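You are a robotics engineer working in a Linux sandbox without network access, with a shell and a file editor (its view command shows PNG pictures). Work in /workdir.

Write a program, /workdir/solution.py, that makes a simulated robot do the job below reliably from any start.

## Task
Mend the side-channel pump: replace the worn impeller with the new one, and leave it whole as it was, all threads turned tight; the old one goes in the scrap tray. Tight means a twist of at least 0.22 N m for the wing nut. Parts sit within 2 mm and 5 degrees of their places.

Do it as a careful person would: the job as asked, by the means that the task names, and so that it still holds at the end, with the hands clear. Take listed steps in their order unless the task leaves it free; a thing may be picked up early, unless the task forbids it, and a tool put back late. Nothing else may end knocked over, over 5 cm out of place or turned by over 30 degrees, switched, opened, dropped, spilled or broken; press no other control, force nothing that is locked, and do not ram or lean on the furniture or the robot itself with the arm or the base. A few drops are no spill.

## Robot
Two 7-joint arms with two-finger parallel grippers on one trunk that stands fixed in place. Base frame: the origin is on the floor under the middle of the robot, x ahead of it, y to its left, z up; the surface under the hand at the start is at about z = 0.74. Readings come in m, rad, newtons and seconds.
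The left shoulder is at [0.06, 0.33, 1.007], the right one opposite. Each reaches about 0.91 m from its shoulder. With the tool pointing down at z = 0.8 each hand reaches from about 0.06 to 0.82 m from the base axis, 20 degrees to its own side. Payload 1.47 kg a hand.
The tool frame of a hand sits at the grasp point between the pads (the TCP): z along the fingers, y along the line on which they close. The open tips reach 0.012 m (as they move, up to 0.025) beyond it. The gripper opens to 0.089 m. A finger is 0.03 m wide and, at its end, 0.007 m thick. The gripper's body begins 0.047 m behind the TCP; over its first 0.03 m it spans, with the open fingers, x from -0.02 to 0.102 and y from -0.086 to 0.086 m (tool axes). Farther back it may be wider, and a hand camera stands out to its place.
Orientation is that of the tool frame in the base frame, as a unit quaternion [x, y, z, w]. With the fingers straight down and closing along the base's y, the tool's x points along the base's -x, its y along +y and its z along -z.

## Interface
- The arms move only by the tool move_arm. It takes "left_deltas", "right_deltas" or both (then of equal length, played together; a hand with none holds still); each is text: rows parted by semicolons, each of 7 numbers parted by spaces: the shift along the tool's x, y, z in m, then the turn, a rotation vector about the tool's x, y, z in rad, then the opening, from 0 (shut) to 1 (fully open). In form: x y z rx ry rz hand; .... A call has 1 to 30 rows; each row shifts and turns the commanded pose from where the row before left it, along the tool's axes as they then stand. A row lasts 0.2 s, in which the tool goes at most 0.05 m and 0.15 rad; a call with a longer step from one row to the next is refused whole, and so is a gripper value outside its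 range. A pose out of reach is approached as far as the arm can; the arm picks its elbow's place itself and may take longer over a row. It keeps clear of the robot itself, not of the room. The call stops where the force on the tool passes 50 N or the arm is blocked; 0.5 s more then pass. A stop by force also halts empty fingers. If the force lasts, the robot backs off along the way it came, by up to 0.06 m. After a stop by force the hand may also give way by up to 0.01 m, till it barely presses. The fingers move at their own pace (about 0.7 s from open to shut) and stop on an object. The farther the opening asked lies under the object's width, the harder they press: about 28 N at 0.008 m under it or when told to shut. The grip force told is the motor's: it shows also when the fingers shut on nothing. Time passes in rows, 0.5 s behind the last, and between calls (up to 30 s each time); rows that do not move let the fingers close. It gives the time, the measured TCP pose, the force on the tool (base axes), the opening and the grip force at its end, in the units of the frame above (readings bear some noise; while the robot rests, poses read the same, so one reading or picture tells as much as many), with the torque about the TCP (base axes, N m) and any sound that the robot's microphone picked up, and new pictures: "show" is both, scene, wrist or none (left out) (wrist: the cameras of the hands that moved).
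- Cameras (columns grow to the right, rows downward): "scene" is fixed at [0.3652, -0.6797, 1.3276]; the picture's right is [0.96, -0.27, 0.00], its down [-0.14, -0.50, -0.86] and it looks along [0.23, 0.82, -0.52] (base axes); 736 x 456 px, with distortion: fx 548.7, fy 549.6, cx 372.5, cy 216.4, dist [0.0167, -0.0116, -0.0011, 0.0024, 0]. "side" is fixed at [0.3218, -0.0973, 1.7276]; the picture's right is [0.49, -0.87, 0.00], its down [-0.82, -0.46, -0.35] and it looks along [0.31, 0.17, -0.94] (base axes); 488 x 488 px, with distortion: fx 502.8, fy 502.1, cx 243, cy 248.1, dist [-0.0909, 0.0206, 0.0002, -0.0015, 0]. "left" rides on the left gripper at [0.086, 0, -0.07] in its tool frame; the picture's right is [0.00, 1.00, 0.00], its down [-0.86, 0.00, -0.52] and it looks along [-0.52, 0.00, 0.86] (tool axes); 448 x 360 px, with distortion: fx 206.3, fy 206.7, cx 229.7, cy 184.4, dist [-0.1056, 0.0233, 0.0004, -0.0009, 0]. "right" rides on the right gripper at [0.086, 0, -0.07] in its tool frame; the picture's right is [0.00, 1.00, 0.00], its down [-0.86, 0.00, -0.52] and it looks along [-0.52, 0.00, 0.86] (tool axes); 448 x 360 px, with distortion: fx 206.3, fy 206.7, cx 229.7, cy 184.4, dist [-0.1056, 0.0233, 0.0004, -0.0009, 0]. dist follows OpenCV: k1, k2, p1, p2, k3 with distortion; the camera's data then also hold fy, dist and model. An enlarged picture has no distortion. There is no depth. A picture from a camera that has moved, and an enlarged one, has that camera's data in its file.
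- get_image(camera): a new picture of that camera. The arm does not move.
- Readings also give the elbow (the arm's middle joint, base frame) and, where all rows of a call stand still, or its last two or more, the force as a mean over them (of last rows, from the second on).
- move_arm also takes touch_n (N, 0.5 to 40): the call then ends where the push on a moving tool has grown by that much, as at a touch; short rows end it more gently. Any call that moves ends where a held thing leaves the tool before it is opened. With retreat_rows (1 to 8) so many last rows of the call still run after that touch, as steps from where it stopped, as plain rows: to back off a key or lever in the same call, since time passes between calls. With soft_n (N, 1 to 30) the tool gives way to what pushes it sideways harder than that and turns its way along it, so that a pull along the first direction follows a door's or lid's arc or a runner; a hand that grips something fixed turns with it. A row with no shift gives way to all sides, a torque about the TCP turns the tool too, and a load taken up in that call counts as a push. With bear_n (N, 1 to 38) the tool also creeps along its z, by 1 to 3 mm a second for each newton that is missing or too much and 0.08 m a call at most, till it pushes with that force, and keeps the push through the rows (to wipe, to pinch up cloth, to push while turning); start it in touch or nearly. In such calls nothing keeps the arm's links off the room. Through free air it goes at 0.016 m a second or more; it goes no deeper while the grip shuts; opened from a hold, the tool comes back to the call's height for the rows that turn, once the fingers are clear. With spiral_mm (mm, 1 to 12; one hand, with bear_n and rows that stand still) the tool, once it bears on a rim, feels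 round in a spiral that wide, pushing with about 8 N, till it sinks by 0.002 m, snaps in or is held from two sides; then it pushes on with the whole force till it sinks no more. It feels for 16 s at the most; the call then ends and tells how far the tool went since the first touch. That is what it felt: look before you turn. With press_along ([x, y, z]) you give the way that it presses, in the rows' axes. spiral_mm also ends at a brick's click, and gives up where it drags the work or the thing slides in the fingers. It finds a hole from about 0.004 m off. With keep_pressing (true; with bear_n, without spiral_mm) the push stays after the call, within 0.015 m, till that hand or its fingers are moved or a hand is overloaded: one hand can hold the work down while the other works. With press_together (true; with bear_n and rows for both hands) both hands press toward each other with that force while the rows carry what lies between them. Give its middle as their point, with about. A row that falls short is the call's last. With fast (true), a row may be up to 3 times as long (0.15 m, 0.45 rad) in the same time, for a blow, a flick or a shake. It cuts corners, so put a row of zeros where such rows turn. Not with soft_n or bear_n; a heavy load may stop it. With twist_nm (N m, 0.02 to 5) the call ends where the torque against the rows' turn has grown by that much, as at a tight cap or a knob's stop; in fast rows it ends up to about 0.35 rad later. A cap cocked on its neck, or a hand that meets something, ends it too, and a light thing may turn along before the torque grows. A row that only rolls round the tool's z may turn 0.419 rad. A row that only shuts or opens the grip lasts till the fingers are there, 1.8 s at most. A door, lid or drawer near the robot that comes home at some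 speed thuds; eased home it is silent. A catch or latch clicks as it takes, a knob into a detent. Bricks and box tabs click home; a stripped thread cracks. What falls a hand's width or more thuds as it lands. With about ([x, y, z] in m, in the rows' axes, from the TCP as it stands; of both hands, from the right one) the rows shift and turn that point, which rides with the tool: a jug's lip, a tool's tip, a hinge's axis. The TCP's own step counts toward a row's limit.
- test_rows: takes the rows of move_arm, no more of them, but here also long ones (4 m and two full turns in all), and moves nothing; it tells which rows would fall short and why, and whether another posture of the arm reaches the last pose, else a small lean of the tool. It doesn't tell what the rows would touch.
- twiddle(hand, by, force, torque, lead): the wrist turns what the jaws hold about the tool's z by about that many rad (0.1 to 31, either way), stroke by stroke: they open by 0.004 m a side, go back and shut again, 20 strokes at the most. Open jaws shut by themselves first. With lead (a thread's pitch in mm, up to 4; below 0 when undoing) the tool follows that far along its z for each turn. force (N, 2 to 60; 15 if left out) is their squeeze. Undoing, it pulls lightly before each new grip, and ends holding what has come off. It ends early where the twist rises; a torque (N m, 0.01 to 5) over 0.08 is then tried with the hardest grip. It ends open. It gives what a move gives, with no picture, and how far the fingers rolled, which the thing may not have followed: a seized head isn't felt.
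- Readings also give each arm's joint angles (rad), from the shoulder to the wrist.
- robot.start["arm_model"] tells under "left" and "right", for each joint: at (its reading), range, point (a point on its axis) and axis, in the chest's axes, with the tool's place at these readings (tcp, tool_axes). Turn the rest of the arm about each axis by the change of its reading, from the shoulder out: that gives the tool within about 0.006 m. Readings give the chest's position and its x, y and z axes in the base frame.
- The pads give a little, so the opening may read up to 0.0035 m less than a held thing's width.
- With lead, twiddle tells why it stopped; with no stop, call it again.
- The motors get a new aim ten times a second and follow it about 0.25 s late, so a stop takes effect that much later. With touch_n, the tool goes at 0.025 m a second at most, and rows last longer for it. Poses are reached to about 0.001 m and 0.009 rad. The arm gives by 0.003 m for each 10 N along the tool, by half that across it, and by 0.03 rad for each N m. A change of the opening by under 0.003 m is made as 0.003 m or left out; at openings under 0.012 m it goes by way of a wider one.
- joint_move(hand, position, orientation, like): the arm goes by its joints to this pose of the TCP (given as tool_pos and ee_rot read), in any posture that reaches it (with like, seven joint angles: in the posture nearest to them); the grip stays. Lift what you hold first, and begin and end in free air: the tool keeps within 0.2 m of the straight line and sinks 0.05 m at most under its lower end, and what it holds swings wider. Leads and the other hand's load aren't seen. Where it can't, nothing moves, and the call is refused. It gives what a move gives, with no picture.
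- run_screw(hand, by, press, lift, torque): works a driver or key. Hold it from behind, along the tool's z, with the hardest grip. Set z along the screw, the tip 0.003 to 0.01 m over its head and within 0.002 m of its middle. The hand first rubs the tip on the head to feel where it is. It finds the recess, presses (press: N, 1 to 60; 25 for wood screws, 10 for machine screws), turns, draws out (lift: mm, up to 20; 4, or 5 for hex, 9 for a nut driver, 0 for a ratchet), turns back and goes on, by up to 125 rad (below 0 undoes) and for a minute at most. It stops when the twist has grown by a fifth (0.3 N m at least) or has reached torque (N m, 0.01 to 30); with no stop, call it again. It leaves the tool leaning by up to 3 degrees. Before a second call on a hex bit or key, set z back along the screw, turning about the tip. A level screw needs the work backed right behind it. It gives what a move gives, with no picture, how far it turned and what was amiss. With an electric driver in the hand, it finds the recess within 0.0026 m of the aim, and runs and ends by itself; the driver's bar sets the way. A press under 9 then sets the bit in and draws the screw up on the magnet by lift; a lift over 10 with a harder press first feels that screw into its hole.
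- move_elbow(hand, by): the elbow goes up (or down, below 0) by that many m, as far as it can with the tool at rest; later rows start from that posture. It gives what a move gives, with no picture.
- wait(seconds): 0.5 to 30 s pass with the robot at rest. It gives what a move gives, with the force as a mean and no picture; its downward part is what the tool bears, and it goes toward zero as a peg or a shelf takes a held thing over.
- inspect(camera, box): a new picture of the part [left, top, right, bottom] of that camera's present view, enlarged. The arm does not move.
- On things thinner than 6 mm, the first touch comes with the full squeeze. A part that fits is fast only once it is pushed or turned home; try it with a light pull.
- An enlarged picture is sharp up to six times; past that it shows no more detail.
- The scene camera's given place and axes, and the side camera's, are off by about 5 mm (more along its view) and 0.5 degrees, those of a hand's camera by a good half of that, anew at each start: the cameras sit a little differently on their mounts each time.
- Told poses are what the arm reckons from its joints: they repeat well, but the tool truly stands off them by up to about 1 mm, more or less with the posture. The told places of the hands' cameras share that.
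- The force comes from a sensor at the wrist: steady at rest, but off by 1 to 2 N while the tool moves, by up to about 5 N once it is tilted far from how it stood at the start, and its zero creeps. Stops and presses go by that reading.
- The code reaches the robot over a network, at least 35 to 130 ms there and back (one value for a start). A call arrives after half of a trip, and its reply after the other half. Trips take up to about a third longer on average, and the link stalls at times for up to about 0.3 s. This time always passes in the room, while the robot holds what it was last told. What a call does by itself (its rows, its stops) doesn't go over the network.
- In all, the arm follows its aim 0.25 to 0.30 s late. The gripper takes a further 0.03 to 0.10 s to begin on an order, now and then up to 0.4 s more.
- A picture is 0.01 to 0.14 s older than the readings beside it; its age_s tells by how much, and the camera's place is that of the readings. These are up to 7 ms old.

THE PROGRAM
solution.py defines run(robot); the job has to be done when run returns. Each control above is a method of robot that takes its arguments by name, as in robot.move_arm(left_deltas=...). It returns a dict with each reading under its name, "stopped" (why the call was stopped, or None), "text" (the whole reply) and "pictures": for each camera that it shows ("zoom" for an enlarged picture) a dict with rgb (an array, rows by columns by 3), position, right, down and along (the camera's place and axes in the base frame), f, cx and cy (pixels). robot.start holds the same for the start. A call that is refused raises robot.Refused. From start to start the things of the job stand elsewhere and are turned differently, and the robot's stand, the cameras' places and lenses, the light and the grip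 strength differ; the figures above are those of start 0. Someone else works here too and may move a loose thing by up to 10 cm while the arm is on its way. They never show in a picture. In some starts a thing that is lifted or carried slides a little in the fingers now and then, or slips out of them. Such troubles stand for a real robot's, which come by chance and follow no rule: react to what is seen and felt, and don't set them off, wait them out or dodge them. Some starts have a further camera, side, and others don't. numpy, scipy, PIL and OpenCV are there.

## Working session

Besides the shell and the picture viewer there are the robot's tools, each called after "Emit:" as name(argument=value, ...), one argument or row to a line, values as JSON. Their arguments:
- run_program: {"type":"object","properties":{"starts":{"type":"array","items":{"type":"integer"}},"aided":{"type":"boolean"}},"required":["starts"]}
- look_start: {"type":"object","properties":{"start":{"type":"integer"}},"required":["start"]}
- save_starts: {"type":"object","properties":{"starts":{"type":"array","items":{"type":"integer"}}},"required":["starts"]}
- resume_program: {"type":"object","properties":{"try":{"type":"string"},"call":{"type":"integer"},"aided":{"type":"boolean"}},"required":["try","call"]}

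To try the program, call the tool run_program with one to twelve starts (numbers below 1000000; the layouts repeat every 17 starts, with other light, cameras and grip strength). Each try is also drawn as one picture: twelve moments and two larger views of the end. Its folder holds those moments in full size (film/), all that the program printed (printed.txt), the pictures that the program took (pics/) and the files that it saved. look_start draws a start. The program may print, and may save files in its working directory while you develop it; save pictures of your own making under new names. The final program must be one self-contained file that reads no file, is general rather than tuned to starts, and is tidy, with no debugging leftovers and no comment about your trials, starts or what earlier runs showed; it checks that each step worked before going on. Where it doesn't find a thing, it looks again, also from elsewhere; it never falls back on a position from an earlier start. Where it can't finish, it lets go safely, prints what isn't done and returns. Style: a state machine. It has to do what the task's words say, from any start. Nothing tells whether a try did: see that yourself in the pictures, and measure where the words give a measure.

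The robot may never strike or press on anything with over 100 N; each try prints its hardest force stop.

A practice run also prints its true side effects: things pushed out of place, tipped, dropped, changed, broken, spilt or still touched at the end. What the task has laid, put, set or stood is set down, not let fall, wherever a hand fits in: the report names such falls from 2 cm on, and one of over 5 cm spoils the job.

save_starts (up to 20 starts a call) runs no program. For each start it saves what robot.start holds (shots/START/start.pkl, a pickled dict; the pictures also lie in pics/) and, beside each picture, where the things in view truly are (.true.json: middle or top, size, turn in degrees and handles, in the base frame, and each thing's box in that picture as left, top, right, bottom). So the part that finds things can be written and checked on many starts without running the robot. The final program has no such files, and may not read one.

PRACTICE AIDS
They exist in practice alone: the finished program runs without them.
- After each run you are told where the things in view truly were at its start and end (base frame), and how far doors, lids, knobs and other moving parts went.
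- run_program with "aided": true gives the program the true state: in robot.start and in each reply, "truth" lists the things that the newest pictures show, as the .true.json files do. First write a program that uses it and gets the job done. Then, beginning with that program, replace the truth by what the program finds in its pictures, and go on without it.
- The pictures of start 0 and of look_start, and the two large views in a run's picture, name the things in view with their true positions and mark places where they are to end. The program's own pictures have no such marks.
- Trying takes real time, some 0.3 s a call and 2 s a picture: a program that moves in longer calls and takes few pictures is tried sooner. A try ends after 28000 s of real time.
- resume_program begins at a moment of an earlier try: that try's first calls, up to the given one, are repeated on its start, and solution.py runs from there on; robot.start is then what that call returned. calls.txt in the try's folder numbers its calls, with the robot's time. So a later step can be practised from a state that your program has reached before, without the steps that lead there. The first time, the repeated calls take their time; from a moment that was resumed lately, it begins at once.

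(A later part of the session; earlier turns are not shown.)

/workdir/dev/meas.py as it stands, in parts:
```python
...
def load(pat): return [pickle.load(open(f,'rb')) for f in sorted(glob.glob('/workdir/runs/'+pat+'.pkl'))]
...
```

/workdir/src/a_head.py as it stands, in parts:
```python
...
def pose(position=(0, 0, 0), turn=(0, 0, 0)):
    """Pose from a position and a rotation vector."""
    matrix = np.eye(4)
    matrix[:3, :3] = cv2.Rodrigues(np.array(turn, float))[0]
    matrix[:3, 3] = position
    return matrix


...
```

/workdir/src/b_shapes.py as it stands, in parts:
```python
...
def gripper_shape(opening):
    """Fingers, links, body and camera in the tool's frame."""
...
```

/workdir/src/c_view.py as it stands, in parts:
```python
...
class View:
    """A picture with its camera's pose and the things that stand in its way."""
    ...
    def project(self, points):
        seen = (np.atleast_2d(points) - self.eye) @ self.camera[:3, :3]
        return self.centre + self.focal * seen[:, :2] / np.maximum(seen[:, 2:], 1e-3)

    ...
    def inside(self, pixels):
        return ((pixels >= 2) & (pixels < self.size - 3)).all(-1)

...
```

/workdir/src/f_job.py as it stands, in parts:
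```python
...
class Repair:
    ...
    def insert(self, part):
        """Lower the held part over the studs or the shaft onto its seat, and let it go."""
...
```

```bash
cd /workdir && head -c 28000 runs/013_start10/printed.txt
```

```text
== survey call 0 t=None real 0
    #3 5.0 l new<move<travel n1 p[560.2 100.2 969.5] u35.3 l0.5 F[-0.2  0.1  0.1] Tz0.0 w88.8 
   view 1 #4 left new<spots<search j[ 0.25  0.28  0.21  1.69 -0.05  1.19 -2.49]
   view 2 #5 left new<spots<search j[ 0.25  0.28  0.21  1.69 -0.05  1.19 -2.49]
     match v2 CLOSED_PUMP [618.7 149.9 740. ] y-0.1 t0.0 = 0.65
     like v2 pump [618.7 149.9 740. ] y-0.1 t0.0 = 0.65 (m 0.65 share 0.62 tint [ 0.79 -0.94]) [([0.62, 0.15, 0.808], -90.0, 0)]
    #6 6.9 l new<move<travel n1 p[560.   99.8 969.9] u34.8 l0.2 F[ 0.  -0.1  0.1] Tz0.01 w88.8 
   view 3 #7 left new<spots<search j[ 0.25  0.27  0.21  1.7  -0.06  1.18 -2.49]
   view 4 #8 left new<spots<search j[ 0.25  0.27  0.21  1.7  -0.06  1.18 -2.49]
     match v4 IMPELLER_SHAPE [602.2  -4.4 740. ] y46.8 t0.0 = 0.76
     like v4 new impeller [602.2  -4.4 740. ] y46.8 t0.0 = 0.76 (m 0.76 share 0.74 tint [ 0.44 -0.87]) [([0.603, -0.005, 0.754], -163.0, 0)]
    #9 8.2 l new<move<travel n1 p[560.1  99.9 970. ] u34.8 l0.2 F[0.  0.  0.2] Tz0.01 w88.8 
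   view 5 #10 left new<spots<search j[ 0.25  0.27  0.21  1.7  -0.06  1.18 -2.49]
   view 6 #11 left new<spots<search j[ 0.25  0.27  0.21  1.7  -0.06  1.18 -2.49]
     match v6 TRAY_SHAPE [ 637.9 -197.5  740. ] y179.6 t0.1 = 0.65
     like v6 scrap tray [ 637.9 -197.5  740. ] y179.6 t0.1 = 0.65 (m 0.65 share 0.62 tint [ 1.49 -0.12]) [([0.64, -0.2, 0.757], -90.0, 0)]
    #12 9.6 l new<move<travel n2 p[614.3 149.5 943.9] u35.3 l0.5 F[-0.1 -0.5  0.2] Tz0.02 w88.8 
   view 7 #13 left new<sight<locate j[ 0.18  0.4   0.16  1.59 -0.06  1.15 -2.49]
     match v7 CLOSED_PUMP [618.2 150.4 737.6] y0.1 t0.5 = 0.70
     like v7 pump [618.2 150.4 737.6] y0.1 t0.5 = 0.70 (m 0.70 share 0.63 tint [ 0.85 -0.99]) [([0.62, 0.15, 0.808], -90.0, 0)]
done: find the pump, the tray and the new impeller
== calibrate call 13 t=9.6 real 19
    #14 11.6 l new<move<travel n1 p[613.5 151.2 947.5] u35.2 l0.1 F[-0.1 -0.3 -0.1] Tz0.01 w88.8 
   view 8 #15 left new<calibrate<new j[ 0.19  0.39  0.15  1.58 -0.07  1.17 -2.49]
    #16 12.8 l new<move<travel n2 p[613.6 150.7 877.4] u34.6 l0.5 F[ 0.  -0.1  0.1] Tz0.02 w88.8 
   view 9 #17 left new<calibrate<new j[ 0.18  0.46  0.15  1.69 -0.09  1.   -2.48]
    #18 15.9 l new<move<travel n11 p[613.1 151.2 876.5] u125.3 l0.3 F[ 0.   0.  -0.2] Tz0.02 w88.8 
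   view 10 #19 left new<calibrate<new j[ 0.37  0.46 -0.07  1.69  0.04  0.99 -0.98]
    #20 19.0 l new<move<travel n11 p[613.9 150.  876.6] u214.7 l0.2 F[ 0.1 -0.1  0.1] Tz0.0 w88.8 
   view 11 #21 left new<calibrate<new j[ 0.61  0.48 -0.35  1.69  0.19  1.    0.48]
    #22 20.4 l new<move<travel n2 p[613.6 150.4 947.8] u215.1 l0.3 F[-0.1 -0.1  0.1] Tz0.01 w88.8 
   view 12 #23 left new<calibrate<new j[ 0.61  0.41 -0.36  1.58  0.15  1.17  0.51]
    #24 23.5 l new<move<travel n11 p[613.5 150.7 876.7] u304.9 l0.5 F[-0.1 -0.2  0.3] Tz0.0 w88.8 
   view 13 #25 left new<calibrate<new j[ 0.81  0.54 -0.6   1.67  0.35  1.05  1.96]
     match v8 CLOSED_PUMP [620.8 151.2 739.9] y0.1 t0.0 = 0.68
     match v9 CLOSED_PUMP [620.8 151.2 739.9] y0.1 t0.0 = 0.69
     match v10 CLOSED_PUMP [620.8 151.2 739.9] y0.1 t0.0 = 0.71
     match v11 CLOSED_PUMP [620.8 151.2 739.9] y0.1 t0.0 = 0.69
     match v12 CLOSED_PUMP [620.8 151.2 739.9] y0.1 t0.0 = 0.73
     match v13 CLOSED_PUMP [620.8 151.2 739.9] y0.1 t0.0 = 0.64
   MOUNT [-0.24  0.73 -0.06 -4.06  3.01 -1.74] [620.8 151.2 740. ] y0.1 t0.0
done: measure the pump and the hand's camera
== undo_nuts call 25 t=23.5 real 44
    #26 26.1 l new<move<travel n2 p[620.9  90.  876.7] u325.0 l0.1 F[0.2 0.2 0.1] Tz0.0 w88.8 
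   view 14 #27 left new<see_on_stud<take_nut_off j[ 0.87  0.64 -0.61  1.53  0.4   1.09  2.29]
     match v14 NUT_SHAPE [621.   88.7 808. ] y90.0 t0.0 = 0.83
    #28 29.6 l new<reach_for<stroke n11 p[620.5  88.9 876.4] u113.2 l0.5 F[-0.1 -0.2  0.1] Tz0.01 w47.2 
    #29 30.8 l new<move<reach_for n3 p[620.9  88.7 846.4] u113.4 l0.3 F[-0.3 -0.1  0.2] Tz0.01 w47.2 
    #30 34.4 l new<stroke<take_nut_off n12 p[620.7  88.3 845.8] u340.4 l0.3 F[-4.   0.2  0.1] Tz-0.03 w4.0 
    #31 37.2 l new<reach_for<stroke n9 p[621.   89.1 846.2] u159.7 l0.1 F[-0.2 -0.3  0. ] Tz0.01 w46.8 
    #32 40.1 l new<stroke<take_nut_off n10 p[620.1  88.8 836.5] u340.5 l0.3 F[-4.   1.3  0.1] Tz-0.04 w16.8 
    #33 43.5 l new<reach_for<stroke n9 p[621.   88.8 837.5] u159.9 l0.1 F[-0.2  0.   0.1] Tz0.01 w46.8 
    #34 46.5 l new<stroke<take_nut_off n10 p[620.1  88.9 837.4] u340.5 l0.3 F[-3.6  1.3  1.5] Tz-0.03 w16.8 
    #35 49.7 l new<reach_for<stroke n9 p[621.2  87.9 837.4] u160.0 l0.0 F[-0.1 -0.2  0. ] Tz0.01 w46.8 
    #36 52.7 l new<stroke<take_nut_off n10 p[620.6  88.1 837.8] u340.8 l0.3 F[-0.7 -3.3 -0.1] Tz-0.03 w16.8 
    #37 55.6 l new<reach_for<stroke n9 p[620.5  89.1 838. ] u160.1 l0.1 F[-0.1  0.   0.1] Tz0.02 w46.8 
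    #38 58.6 l new<stroke<take_nut_off n10 p[620.2  88.8 838.9] u340.2 l0.5 F[-4.7  0.8  0.1] Tz-0.02 w16.8 
    #39 61.8 l new<reach_for<stroke n9 p[620.8  88.5 839.7] u160.0 l0.1 F[ 0.  -0.1 -0.1] Tz0.01 w46.8 
    #40 64.8 l new<stroke<take_nut_off n10 p[620.3  88.7 839.2] u340.4 l0.4 F[-4.1  0.7  0.3] Tz-0.03 w16.8 
    #41 67.8 l new<reach_for<stroke n9 p[620.9  88.7 839.9] u160.0 l0.1 F[ 0.1 -0.4  0.3] Tz0.0 w46.8 
    #42 71.0 l new<stroke<take_nut_off n10 p[620.4  88.8 839. ] u340.6 l0.5 F[-4.1  0.6  0.1] Tz-0.02 w16.8 
    #43 73.8 l new<reach_for<stroke n9 p[621.4  88.7 839.9] u160.2 l0.2 F[-0.1  0.1  0.1] Tz0.01 w46.8 
    #44 76.8 l new<stroke<take_nut_off n10 p[620.4  88.7 840.1] u340.1 l0.2 F[-2.7 -0.3  0.5] Tz-0.03 w16.8 
    #45 79.4 l new<reach_for<stroke n9 p[621.5  88.4 840.3] u159.7 l0.4 F[-0.2  0.2  0.3] Tz0.01 w46.8 
    #46 82.4 l new<stroke<take_nut_off n10 p[620.7  88.3 841.3] u340.6 l0.2 F[ 0.9 -2.7  0. ] Tz-0.01 w16.8 
    #47 83.6 l new<shift<comes_off n3 p[620.8  88.3 841.4] u340.6 l0.2 F[ 4.16 -3.97 -6.59] Tz0.02 w16.8 
    #48 84.4 l new<comes_off<take_nut_off n1 p[620.8  88.3 841.4] u340.6 l0.2 F[ 0.5 -2.7  0. ] Tz0.02 w16.8 
    #49 87.2 l new<reach_for<stroke n9 p[620.1  88.4 841.9] u160.2 l0.3 F[-0.2 -0.4 -0.1] Tz0.01 w46.8 
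    #50 90.2 l new<stroke<take_nut_off n10 p[620.5  88.6 841.6] u340.4 l0.6 F[-3.2 -1.3  0.5] Tz-0.01 w16.8 
    #51 91.3 l new<shift<comes_off n3 p[620.5  88.7 841.6] u340.4 l0.6 F[ 0.24 -2.7  -6.36] Tz0.04 w16.8 
    #52 92.1 l new<comes_off<take_nut_off n1 p[620.5  88.7 841.6] u340.2 l0.7 F[-3.6 -1.5 -0.1] Tz0.03 w16.8 
    #53 94.8 l new<reach_for<stroke n9 p[621.3  89.5 842.1] u160.3 l0.0 F[-0.6 -0.2  0.1] Tz0.01 w46.8 
    #54 97.8 l new<stroke<take_nut_off n10 p[620.8  88.6 842.8] u340.1 l0.3 F[-1.4 -0.3 -0.4] Tz0.0 w16.8 
    #55 99.0 l new<shift<comes_off n3 p[620.7  89.  846.3] u339.9 l0.3 F[-0.29 -0.17 -0.21] Tz0.0 w16.8 
    #56 100.0 l new<move<travel n2 p[620.9  88.4 877.7] u340.0 l0.1 F[-0.2 -0.3 -0.5] Tz0.02 w16.8 
    #57 102.0 l new<move<travel n6 p[479.9 149.9 876.2] u324.9 l0.3 F[-0.1 -0.4 -0.1] Tz0.01 w16.8 
    #58 103.4 l new<move<set_down n4 p[480.6 150.4 809.9] u325.0 l0.5 F[-0.3 -0.2  0. ] Tz0.0 w16.8 
      ! 59 move_arm ["stopped in row 11 (left hand): the force on the tool changed by as much as was asked; the commanded pose now lies on the row's line, as far along as t"]
    #59 106.2 l new<move<set_down n11 p[480.7 149.5 766.7] u325.1 l0.4 F[-0.4 -0.1 -0.1] Tz0.02 w16.8 STOP
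    #60 107.2 l new<set_jaws<set_down n1 p[479.1 150.  766.3] u325.1 l0.4 F[-0.29 -0.14  0.21] Tz0.01 w36.8 
== undo_nuts call 60 t=107.2 real 209
    #61 108.5 l new<move<travel n3 p[479.7 150.1 877.3] u325.0 l0.6 F[-0.2 -0.1  0.1] Tz0.01 w36.8 
    #62 109.8 l new<move<travel n4 p[621.7 212.8 876.4] u325.1 l0.4 F[ 0.  -0.2  0.3] Tz0.01 w88.8 
   view 15 #63 left new<see_on_stud<take_nut_off j[ 0.8   0.55 -0.72  1.71  0.41  1.04  2.27]
     match v15 NUT_SHAPE [620.4 213.9 808. ] y90.2 t0.0 = 0.78
    #64 113.3 l new<reach_for<stroke n11 p[620.3 212.7 876.6] u102.0 l0.2 F[-0.6  0.1  0.1] Tz0.01 w46.8 
    #65 114.7 l new<move<reach_for n3 p[620.5 214.2 845.8] u102.1 l0.1 F[-0.2 -0.2  0.2] Tz0.02 w46.8 
    #66 118.3 l new<stroke<take_nut_off n13 p[621.9 211.5 845.4] u339.9 l0.3 F[ 2.2 -2.4 -2.6] Tz-0.02 w4.0 
    #67 121.7 l new<reach_for<stroke n9 p[620.7 214.1 846.2] u159.4 l0.0 F[-0.3 -0.1  0.1] Tz0.01 w47.2 
    #68 124.7 l new<stroke<take_nut_off n10 p[621.3 211.8 836.3] u340.7 l0.2 F[ 2.1 -2.7  0.1] Tz-0.01 w16.8 
    #69 127.9 l new<reach_for<stroke n9 p[620.6 213.8 836.6] u159.7 l0.3 F[-0.3 -0.2 -0.1] Tz0.0 w46.8 
    #70 131.1 l new<stroke<take_nut_off n10 p[621.2 212.1 837.2] u340.7 l0.6 F[ 1.9 -3.3  0.1] Tz-0.03 w16.8 
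    #71 134.0 l new<reach_for<stroke n9 p[619.9 214.  838. ] u160.1 l0.5 F[ 0.  -0.2  0.3] Tz0.01 w46.8 
    #72 137.0 l new<stroke<take_nut_off n10 p[620.8 212.1 838.3] u340.1 l0.1 F[ 0.4 -4.1  0.2] Tz-0.01 w16.8 
    #73 139.8 l new<reach_for<stroke n9 p[620.6 212.9 838.8] u159.6 l0.2 F[-0.2 -0.2 -0.2] Tz0.0 w46.8 
    #74 142.8 l new<stroke<take_nut_off n10 p[621.1 211.8 838.8] u340.2 l0.2 F[ 1.9 -3.6  0.1] Tz-0.01 w16.8 
    #75 146.0 l new<reach_for<stroke n9 p[621.2 214.3 839.2] u160.0 l0.5 F[-0.2  0.   0.2] Tz0.01 w46.8 
    #76 149.2 l new<stroke<take_nut_off n10 p[621.4 211.8 838.4] u340.3 l0.6 F[ 3.3 -4.2  0. ] Tz-0.03 w16.8 
    #77 152.4 l new<reach_for<stroke n9 p[619.7 214.3 838.7] u159.6 l0.5 F[-0.3  0.  -0.1] Tz0.0 w46.8 
    #78 155.5 l new<stroke<take_nut_off n10 p[621.  212.1 840.7] u340.5 l0.4 F[-0.6 -3.7  0.2] Tz-0.03 w16.8 
    #79 158.1 l new<reach_for<stroke n9 p[620.3 214.3 840.1] u159.6 l0.5 F[-0.1 -0.1  0.1] Tz0.02 w46.8 
    #80 161.1 l new<stroke<take_nut_off n10 p[621.2 211.9 840.7] u340.7 l0.3 F[ 2.1 -2.9  0.1] Tz-0.02 w16.8 
    #81 163.7 l new<reach_for<stroke n9 p[620.5 213.2 841.3] u160.3 l0.1 F[-0.3 -0.1  0.2] Tz-0.01 w46.8 
    #82 166.7 l new<stroke<take_nut_off n10 p[621.4 212.  841.8] u340.2 l0.5 F[ 2.  -4.1  0.1] Tz-0.02 w16.8 
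    #83 167.9 l new<shift<comes_off n3 p[621.3 211.9 841.9] u340.4 l0.3 F[ 5.98 -3.37 -6.49] Tz0.01 w16.8 
    #84 168.7 l new<comes_off<take_nut_off n1 p[621.4 211.9 841.8] u340.4 l0.3 F[ 0.3 -3.4  0.1] Tz0.03 w16.8 
    #85 171.3 l new<reach_for<stroke n9 p[620.7 214.2 841.5] u159.5 l0.0 F[-0.4  0.2 -0.4] Tz0.01 w46.8 
    #86 174.6 l new<stroke<take_nut_off n10 p[620.8 212.4 841.9] u340.5 l0.6 F[ 2.4 -3.6  0.2] Tz-0.01 w16.8 
    #87 175.8 l new<shift<comes_off n3 p[620.8 212.4 841.9] u340.5 l0.4 F[ 5.81 -4.27 -6.89] Tz0.01 w16.8 
    #88 176.6 l new<comes_off<take_nut_off n1 p[620.8 212.4 841.9] u340.6 l0.5 F[ 2.2 -4.   0.1] Tz0.03 w16.8 
    #89 179.8 l new<reach_for<stroke n9 p[620.3 213.7 842.2] u159.7 l0.2 F[-0.3 -0.4 -0.1] Tz0.02 w46.8 
    #90 182.8 l new<stroke<take_nut_off n10 p[621.  212.6 843.3] u340.5 l0.4 F[ 1.3 -3.6 -0.1] Tz0.01 w16.8 
    #91 183.9 l new<shift<comes_off n3 p[619.9 214.1 846.2] u340.0 l0.0 F[-0.34 -0.08 -0.17] Tz0.01 w16.8 
    #92 185.0 l new<move<travel n2 p[620.3 214.3 876.8] u340.0 l0.0 F[-0.1 -0.1 -0.3] Tz0.0 w16.8 
    #93 186.9 l new<move<travel n7 p[495.   59.5 877.7] u325.1 l0.3 F[-0.1  0.  -0.2] Tz0.01 w16.8 
    #94 188.3 l new<move<set_down n4 p[494.9  60.1 808.8] u325.1 l0.1 F[-0.2  0.  -0.1] Tz0.01 w16.8 
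      ! 95 move_arm ["stopped in row 10 (left hand): the force on the tool changed by as much as was asked; the commanded pose now lies on the row's line, as far along as t"]
    #95 191.0 l new<move<set_down n10 p[494.7  60.1 767.3] u325.1 l0.1 F[-0.2  0.1  0.7] Tz0.02 w16.8 STOP
    #96 192.0 l new<set_jaws<set_down n1 p[494.6  60.1 767.2] u325.1 l0.1 F[-0.19 -0.07  0.27] Tz0.01 w36.8 
done: take the wing nuts off
== lift_cover call 96 t=192.0 real 332
    #97 193.2 l new<move<travel n3 p[494.6  60.4 876.7] u325.1 l0.0 F[-0.1  0.  -0.3] Tz0.01 w36.8 
    #98 194.6 l new<move<travel n4 p[621.4 150.7 908.7] u324.9 l0.2 F[ 0.  -0.4  0. ] Tz0.02 w88.4 
   view 16 #99 left new<sight<locate j[ 0.86  0.55 -0.7   1.59  0.39  1.14  2.29]
     match v16 COVER_SHAPE [621.3 150.4 788.2] y0.0 t0.4 = 0.75
     like v16 cover [621.3 150.4 788.2] y0.0 t0.4 = 0.75 (m 0.75 share 0.63 tint [ 0.84 -0.93]) [([0.62, 0.15, 0.808], -90.0, 0)]
    #100 196.4 l new<move<travel n1 p[621.  151.1 877. ] u327.6 l0.3 F[-0.3 -0.1  0.1] Tz0.01 w55.6 
    #101 197.2 l new<move<take n1 p[621.4 151.2 859. ] u327.6 l0.2 F[-0.1 -0.1  0.2] Tz0.01 w55.6 
    #102 199.0 l new<move<take n6 p[620.7 150.4 833.2] u328.2 l0.2 F[-0.3 -0.3  0. ] Tz0.01 w55.6 
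    #103 200.6 l new<set_jaws<take n1 p[621.2 150.3 834.3] u328.2 l0.3 F[-0.38 -0.77  1.1 ] Tz0.02 w36.0 
    #104 202.6 l new<move<lift_off n7 p[621.2 150.5 865.2] u328.2 l0.3 F[-0.1  0.  -2.6] Tz0.01 w36.0 
    #105 203.4 l new<move<travel n1 p[620.7 150.7 876.9] u328.2 l0.3 F[-0.2 -0.3 -2.6] Tz0.01 w36.0 
    #106 205.7 l new<move<travel n8 p[571.  360.6 875.6] u324.8 l0.2 F[ 0.1 -0.2 -2.4] Tz0.02 w36.0 
    #107 206.9 l new<move<set_down n3 p[569.6 359.7 828.6] u325.2 l0.1 F[-0.1 -0.3 -2.2] Tz0.0 w36.0 
      ! 108 move_arm ["stopped in row 11 (left hand): the force on the tool changed by as much as was asked; the commanded pose now lies on the row's line, as far along as t"]
    #108 209.7 l new<move<set_down n11 p[569.8 359.6 785. ] u324.8 l0.2 F[ 0.  -0.2 -2.4] Tz0.02 w36.0 STOP
    #109 210.7 l new<set_jaws<set_down n1 p[570.  359.5 785.2] u324.8 l0.2 F[-0.09 -0.21 -0.47] Tz0.03 w56.4 
done: take the cover off
== lift_plate call 109 t=210.7 real 370
    #110 211.9 l new<move<travel n3 p[570.2 359.5 877. ] u324.8 l0.3 F[-0.1 -0.3  0.2] Tz0.02 w56.4 
    #111 213.5 l new<move<travel n5 p[621.7 151.8 891.5] u325.1 l0.3 F[-0.1  0.2  0.2] Tz0.01 w88.8 
   view 17 #112 left new<sight<locate j[ 0.85  0.57 -0.69  1.62  0.39  1.1   2.29]
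     match v17 PLATE_SHAPE [621.9 150.8 783.3] y-179.8 t0.4 = 0.81
     like v17 port plate [621.9 150.8 783.3] y-179.8 t0.4 = 0.81 (m 0.81 share 0.85 tint [0.23 0.07]) [([0.62, 0.15, 0.793], -90.0, 0)]
    #113 214.7 l new<move<travel n1 p[621.7 151.3 876.9] u327.7 l0.8 F[-0.2 -0.2  0.2] Tz0.01 w62.0 
    #114 215.7 l new<move<take n2 p[621.1 151.2 833.6] u327.6 l0.3 F[-0.1 -0.1  0.3] Tz0.01 w62.0 
    #115 217.1 l new<move<take n4 p[621.7 150.9 814.8] u328.1 l0.3 F[-0.2  0.   0.1] Tz0.02 w62.0 
    #116 218.9 l new<set_jaws<take n1 p[621.5 150.  815. ] u328.2 l0.4 F[-0.31 -0.21  0.43] Tz0.01 w41.6 
    #117 221.1 l new<move<lift_off n8 p[621.6 150.4 851.7] u328.2 l0.4 F[-0.3 -0.3 -3.6] Tz0.01 w41.6 
trouble: no free place for the port plate was found
    #118 222.1 l new<move<lift_off n1 p[621.7 150.5 851.8] u328.2 l0.4 F[-0.26 -0.2  -3.61] Tz0.01 w41.6 
trouble: no free place for the port plate was found
    #119 223.3 l new<set_jaws<attempt n1 p[621.7 150.5 851.9] u328.2 l0.4 F[-0.23 -0.2  -0.76] Tz0.0 w56.4 
== lift_plate call 119 t=223.3 real 393
    #120 224.1 l new<move<travel n1 p[620.8 149.7 876.8] u328.3 l0.4 F[-0.1 -0.4 -0.1] Tz0.0 w56.4 
    #121 225.1 l new<move<travel n2 p[621.6 151.  927. ] u324.9 l0.1 F[-0.1 -0.2 -0.2] Tz0.01 w88.8 
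   view 18 #122 left new<sight<locate j[ 0.87  0.54 -0.71  1.57  0.37  1.18  2.3 ]
     match v18 PLATE_SHAPE [620.  151.8 800.5] y-0.5 t15.7 = 0.87
     like v18 port plate [620.  151.8 800.5] y-0.5 t15.7 = 0.87 (m 0.87 share 0.95 tint [0.26 0.06]) [([0.618, 0.153, 0.809], -91.0, 16)]
    #123 226.7 l new<move<travel n3 p[612.1 162.7 878.4] u327.5 l15.5 F[-0.2  0.   0.4] Tz0.01 w62.0 
    #124 227.7 l new<move<take n1 p[610.7 161.6 847.1] u327.6 l15.7 F[-0.1 -0.2  0.4] Tz0.01 w62.0 
    #125 229.1 l new<move<take n4 p[616.  158.7 831.6] u327.8 l15.7 F[-0.2 -0.1  0.3] Tz0.02 w62.0 
    #126 230.6 l new<set_jaws<take n1 p[615.  158.  831.6] u327.8 l15.7 F[-0.86 -1.63  0.56] Tz0.02 w41.6 
trouble: no free place for the port plate was found
trouble: no free place for the port plate was found
    #127 232.0 l new<set_jaws<attempt n1 p[615.3 159.1 831.8] u327.5 l15.8 F[-0.28 -0.54  0.39] Tz0.01 w56.4 
== lift_plate call 127 t=232.0 real 407
    #128 233.0 l new<move<travel n2 p[615.4 159.2 876.8] u327.4 l15.7 F[-0.3 -0.3 -0.1] Tz0.01 w56.4 
    #129 234.3 l new<move<travel n3 p[618.9 153.6 908. ] u325.4 l0.3 F[-0.3 -0.2  0. ] Tz0.01 w88.8 
   view 19 #130 left new<sight<locate j[ 0.88  0.54 -0.72  1.62  0.39  1.12  2.29]
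     match v19 PLATE_SHAPE [620.8 151.6 799.7] y-0.4 t15.7 = 0.87
     like v19 port plate [620.8 151.6 799.7] y-0.4 t15.7 = 0.87 (m 0.87 share 0.94 tint [0.26 0.06]) [([0.619, 0.153, 0.809], -91.0, 16)]
    #131 235.9 l new<move<travel n3 p[611.8 161.6 876.9] u327.6 l15.6 F[-0.3 -0.4  0.1] Tz0.01 w62.0 
    #132 236.8 l new<move<take n1 p[612.4 162.9 847.5] u327.4 l15.7 F[-0.5 -0.3  0.7] Tz0.03 w62.0 
    #133 238.2 l new<move<take n4 p[616.2 158.6 830.6] u327.8 l15.5 F[-0.4  0.   0.2] Tz0.02 w62.0 
    #134 240.0 l new<set_jaws<take n1 p[615.5 157.7 830.7] u327.8 l15.4 F[-2.15 -0.72  0.95] Tz0.0 w41.6 
trouble: no free place for the port plate was found
trouble: no free place for the port plate was found
    #135 241.4 l new<set_jaws<attempt n1 p[616.4 158.5 830.8] u327.9 l15.5 F[-0.79 -0.26  0.55] Tz0.01 w56.4 
== lift_plate call 135 t=241.4 real 424
    #136 242.4 l new<move<travel n2 p[616.3 158.9 877. ] u327.8 l15.5 F[-0.1 -0.2  0. ] Tz0.02 w56.4 
    #137 243.7 l new<move<travel n3 p[618.7 153.3 906.9] u325.1 l0.1 F[-0.3 -0.2  0.4] Tz0.01 w88.8 
   view 20 #138 left new<sight<locate j[ 0.87  0.54 -0.7   1.62  0.38  1.12  2.29]
     match v20 PLATE_SHAPE [620.9 151.5 799.6] y179.6 t15.3 = 0.88
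     like v20 port plate [620.9 151.5 799.6] y179.6 t15.3 = 0.88 (m 0.88 share 0.95 tint [0.26 0.06]) [([0.619, 0.153, 0.809], -90.0, 15)]
    #139 245.5 l new<move<travel n3 p[612.8 161.7 877.1] u327.4 l15.3 F[-0.2 -0.1  0.4] Tz0.02 w62.0 
    #140 246.5 l new<move<take n1 p[613.3 162.1 847.1] u327.2 l15.4 F[-0.3 -0.2  0.4] Tz0.02 w62.0 
    #141 247.9 l new<move<take n4 p[616.3 158.4 830.7] u328.2 l15.4 F[-0.3 -0.3  0.4] Tz0.02 w62.0 
    #142 249.6 l new<set_jaws<take n1 p[615.6 157.8 830.8] u328.1 l15.3 F[-2.04 -0.85  0.9 ] Tz0.05 w41.6 
trouble: no free place for the port plate was found
trouble: no free place for the port plate was found
    #143 251.0 l new<set_jaws<attempt n1 p[616.1 158.3 830.9] u328.1 l15.3 F[-0.71 -0.35  0.45] Tz0.01 w56.4 
== lift_plate call 143 t=251.0 real 440
    #144 252.0 l new<move<travel n2 p[615.4 157.9 875.8] u328.1 l15.2 F[-0.3 -0.1  0. ] Tz0.01 w56.4 
    #145 253.3 l new<move<travel n3 p[619.7 153.  907.5] u325.1 l0.3 F[-0.3 -0.1  0.2] Tz0.01 w88.8 
   view 21 #146 left new<sight<locate j[ 0.88  0.55 -0.72  1.61  0.38  1.12  2.29]
     match v21 PLATE_SHAPE [620.7 151.3 799.6] y-0.3 t15.1 = 0.87
     like v21 port plate [620.7 151.3 799.6] y-0.3 t15.1 = 0.87 (m 0.87 share 0.95 tint [0.26 0.06]) [([0.619, 0.153, 0.809], -90.0, 15)]
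    #147 255.0 l new<move<travel n3 p[613.3 161.5 876.5] u327.5 l15.4 F[-0.5  0.1  0.6] Tz0.04 w62.0 
    #148 255.9 l new<move<take n1 p[613.  162.8 848.9] u327.3 l15.0 F[-0.2 -0.1  0.2] Tz0.02 w62.0 
    #149 257.3 l new<move<take n4 p[616.5 157.9 829.8] u327.7 l14.9 F[-0.3 -0.2  0.5] Tz0.03 w62.0 
    #150 259.1 l new<set_jaws<take n1 p[615.7 157.6 829.8] u327.9 l14.9 F[-1.89 -0.55  0.98] Tz0.0 w41.6 
trouble: no free place for the port plate was found
trouble: no free place for the port plate was found
    #151 260.7 l new<set_jaws<attempt n1 p[616. 158. 830.] u327.8 l14.9 F[-0.68 -0.33  0.57] Tz0.02 w56.4 
== lift_plate call 151 t=260.7 real 457
    #152 261.7 l new<move<travel n2 p[615.  158.4 876.3] u327.8 l15.1 F[-0.3 -0.1  0.3] Tz0.02 w56.4 
    #153 263.0 l new<move<travel n3 p[619.8 153.1 907.2] u325.3 l0.1 F[-0.3  0.   0.1] Tz0.01 w88.8 
   view 22 #154 left new<sight<locate j[ 0.86  0.54 -0.7   1.62  0.38  1.12  2.3 ]
     match v22 PLATE_SHAPE [620.8 151.4 799.4] y-0.2 t15.2 = 0.86
     like v22 port plate [620.8 151.4 799.4] y-0.2 t15.2 = 0.86 (m 0.86 share 0.94 tint [0.26 0.06]) [([0.619, 0.153, 0.809], -90.0, 15)]
    #155 265.4 l new<move<travel n3 p[613.3 161.8 877. ] u327.2 l15.2 F[-0.3 -0.1  0.4] Tz0.02 w62.0 
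    #156 266.9 l new<move<take n1 p[612.7 161.  848. ] u327.9 l15.3 F[-0.2  0.   0.5] Tz0.01 w62.0 
    #157 268.3 l new<move<take n4 p[616.1 158.7 829.8] u327.9 l15.2 F[-0.1 -0.1  0.4] Tz0.02 w62.0 
    #158 269.9 l new<set_jaws<take n1 p[615.5 158.3 829.8] u327.9 l15.0 F[-1.82 -0.52  0.86] Tz0.0 w41.6 
trouble: no free place for the port plate was found
trouble: no free place for the port plate was found
    #159 271.3 l new<set_jaws<attempt n1 p[615.7 158.4 829.9] u327.8 l15.2 F[-0.93 -0.16  0.44] Tz0.02 w56.4 
    #160 272.3 l new<move<travel n2 p[615.3 158.9 876.3] u327.8 l15.2 F[-0.2 -0.1  0.2] Tz0.01 w56.4 
    #162 280.4 l new<move<travel n35 p[ 420.8  360.3 1011. ] u35.0 l0.1 F[-0.3  0.   0.2] Tz0.0 w56.4 
not done: take the port plate off; put the worn impeller in the scrap tray; put the new impeller on the shaft; put the port plate back; put the cover back; screw the wing nuts on; tighten the wing nuts
END 162 280.4 real 489
```

View /workdir/runs/013_start10/film.png

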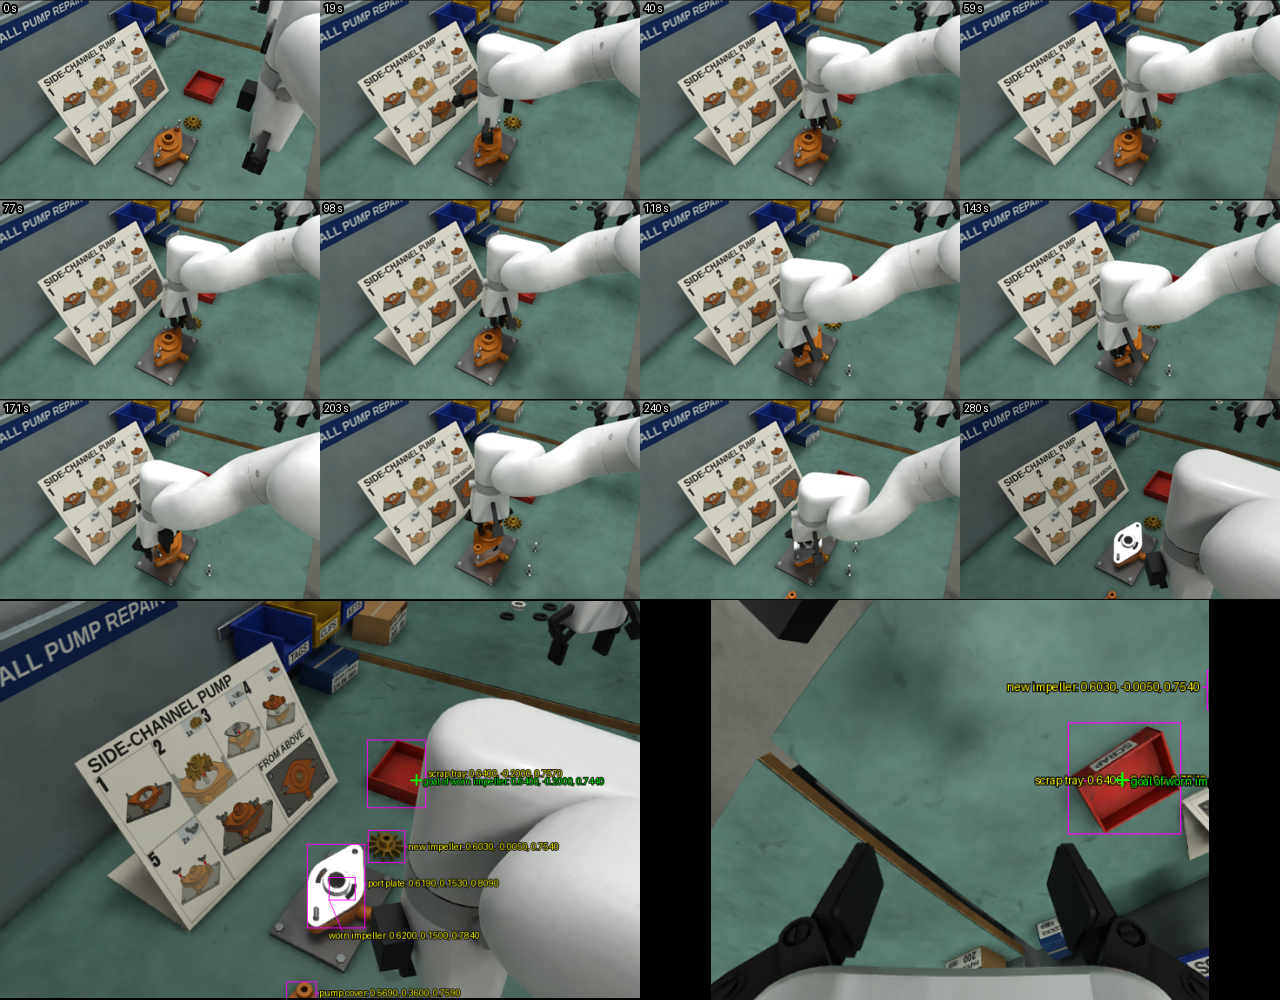

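```bash
cd /workdir && cat dev/off.py && python - <<'E'
import pickle,cv2,numpy as np,sys
sys.path.insert(0,'dev')
from off import *
p=pickle.load(open('runs/013_start10/v001.pkl','rb'))
v=View(p,p['mount'],[(gripper_shape(0.089),pose(p['tcp'],Rotation.from_matrix(p['R']).as_rotvec()))],p['bench'])
print(p['rgb'].shape,p['bench'],p['f'])
im=p['rgb'].copy()
n=np.linalg.norm(v.tint,axis=2)
m=np.clip(n/0.32*255,0,255).astype(np.uint8)
m=cv2.applyColorMap(m,cv2.COLORMAP_JET)[...,::-1].copy()
for x in np.arange(0.3,0.8,0.05):
  for y in np.arange(-0.3,0.6,0.05):
    q=v.project(np.array([x,y,0.74]))[0]
    if v.inside(q): 
        cv2.circle(im,tuple(q.astype(int)),1,(255,255,0),-1)
        if abs(y*10-round(y*10))<1e-6 and abs(x*10-round(x*10))<1e-6: cv2.putText(im,f'{x:.1f},{y:.1f}',tuple(q.astype(int)),0,0.35,(255,255,255))
cv2.imwrite('tmp/o.png',np.hstack([im,m])[...,::-1])
E
```

```text
import pickle, glob, sys, time, os
os.environ['OMP_NUM_THREADS']='1'
src=''.join(open(f'/workdir/src/{n}.py').read() for n in (os.environ.get('SRC') or 'a_head b_shapes c_view').split())
exec(src)
np.set_printoptions(precision=2, suppress=True, linewidth=160)
def lv(pat, mount=np.zeros(6)):
    out=[]
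    for f in sorted(glob.glob('/workdir/runs/'+pat+'.pkl')):
        p=pickle.load(open(f,'rb')); T=np.eye(4); T[:3,:3]=p['R']; T[:3,3]=p['tcp']
        v=View(p,p.get('mount',mount),[(gripper_shape(round(p['w'],3)),T)],p.get('bench',np.array([-.26,-.1]))); v.name=f; v.tool=T; v.truth=p.get('truth'); v.p=p; out.append(v)
    return out
def draw(v, items, s=1, gain=1.0):
    im=cv2.resize(np.clip(v.rgb[...,::-1]*gain,0,255).astype(np.uint8),None,fx=s,fy=s,interpolation=cv2.INTER_CUBIC)
    for shape,at in items:
        _,px,_=v.outline(shape,at)
        for u in px:
            a,b=int(round((u[0]+.5)*s-.5)),int(round((u[1]+.5)*s-.5)); im[b:b+2,a:a+2]=(255,0,255)
    return im
def sheet(ims, cols, path='/workdir/tmp/m.png'):
    h=max(i.shape[0] for i in ims); w=max(i.shape[1] for i in ims); W=np.zeros((h*((len(ims)+cols-1)//cols),w*cols,3),np.uint8)
    for k,i in enumerate(ims): W[(k//cols)*h:(k//cols)*h+i.shape[0],(k%cols)*w:(k%cols)*w+i.shape[1]]=i
    cv2.imwrite(path,W)
def fmt(at): return f'{at[:3,3]*1e3} yaw {heading(at)/DEG:.1f} tilt {tilt(at)/DEG:.1f}'
(358, 448, 3) [-0.28 -0.07] 180.9
```

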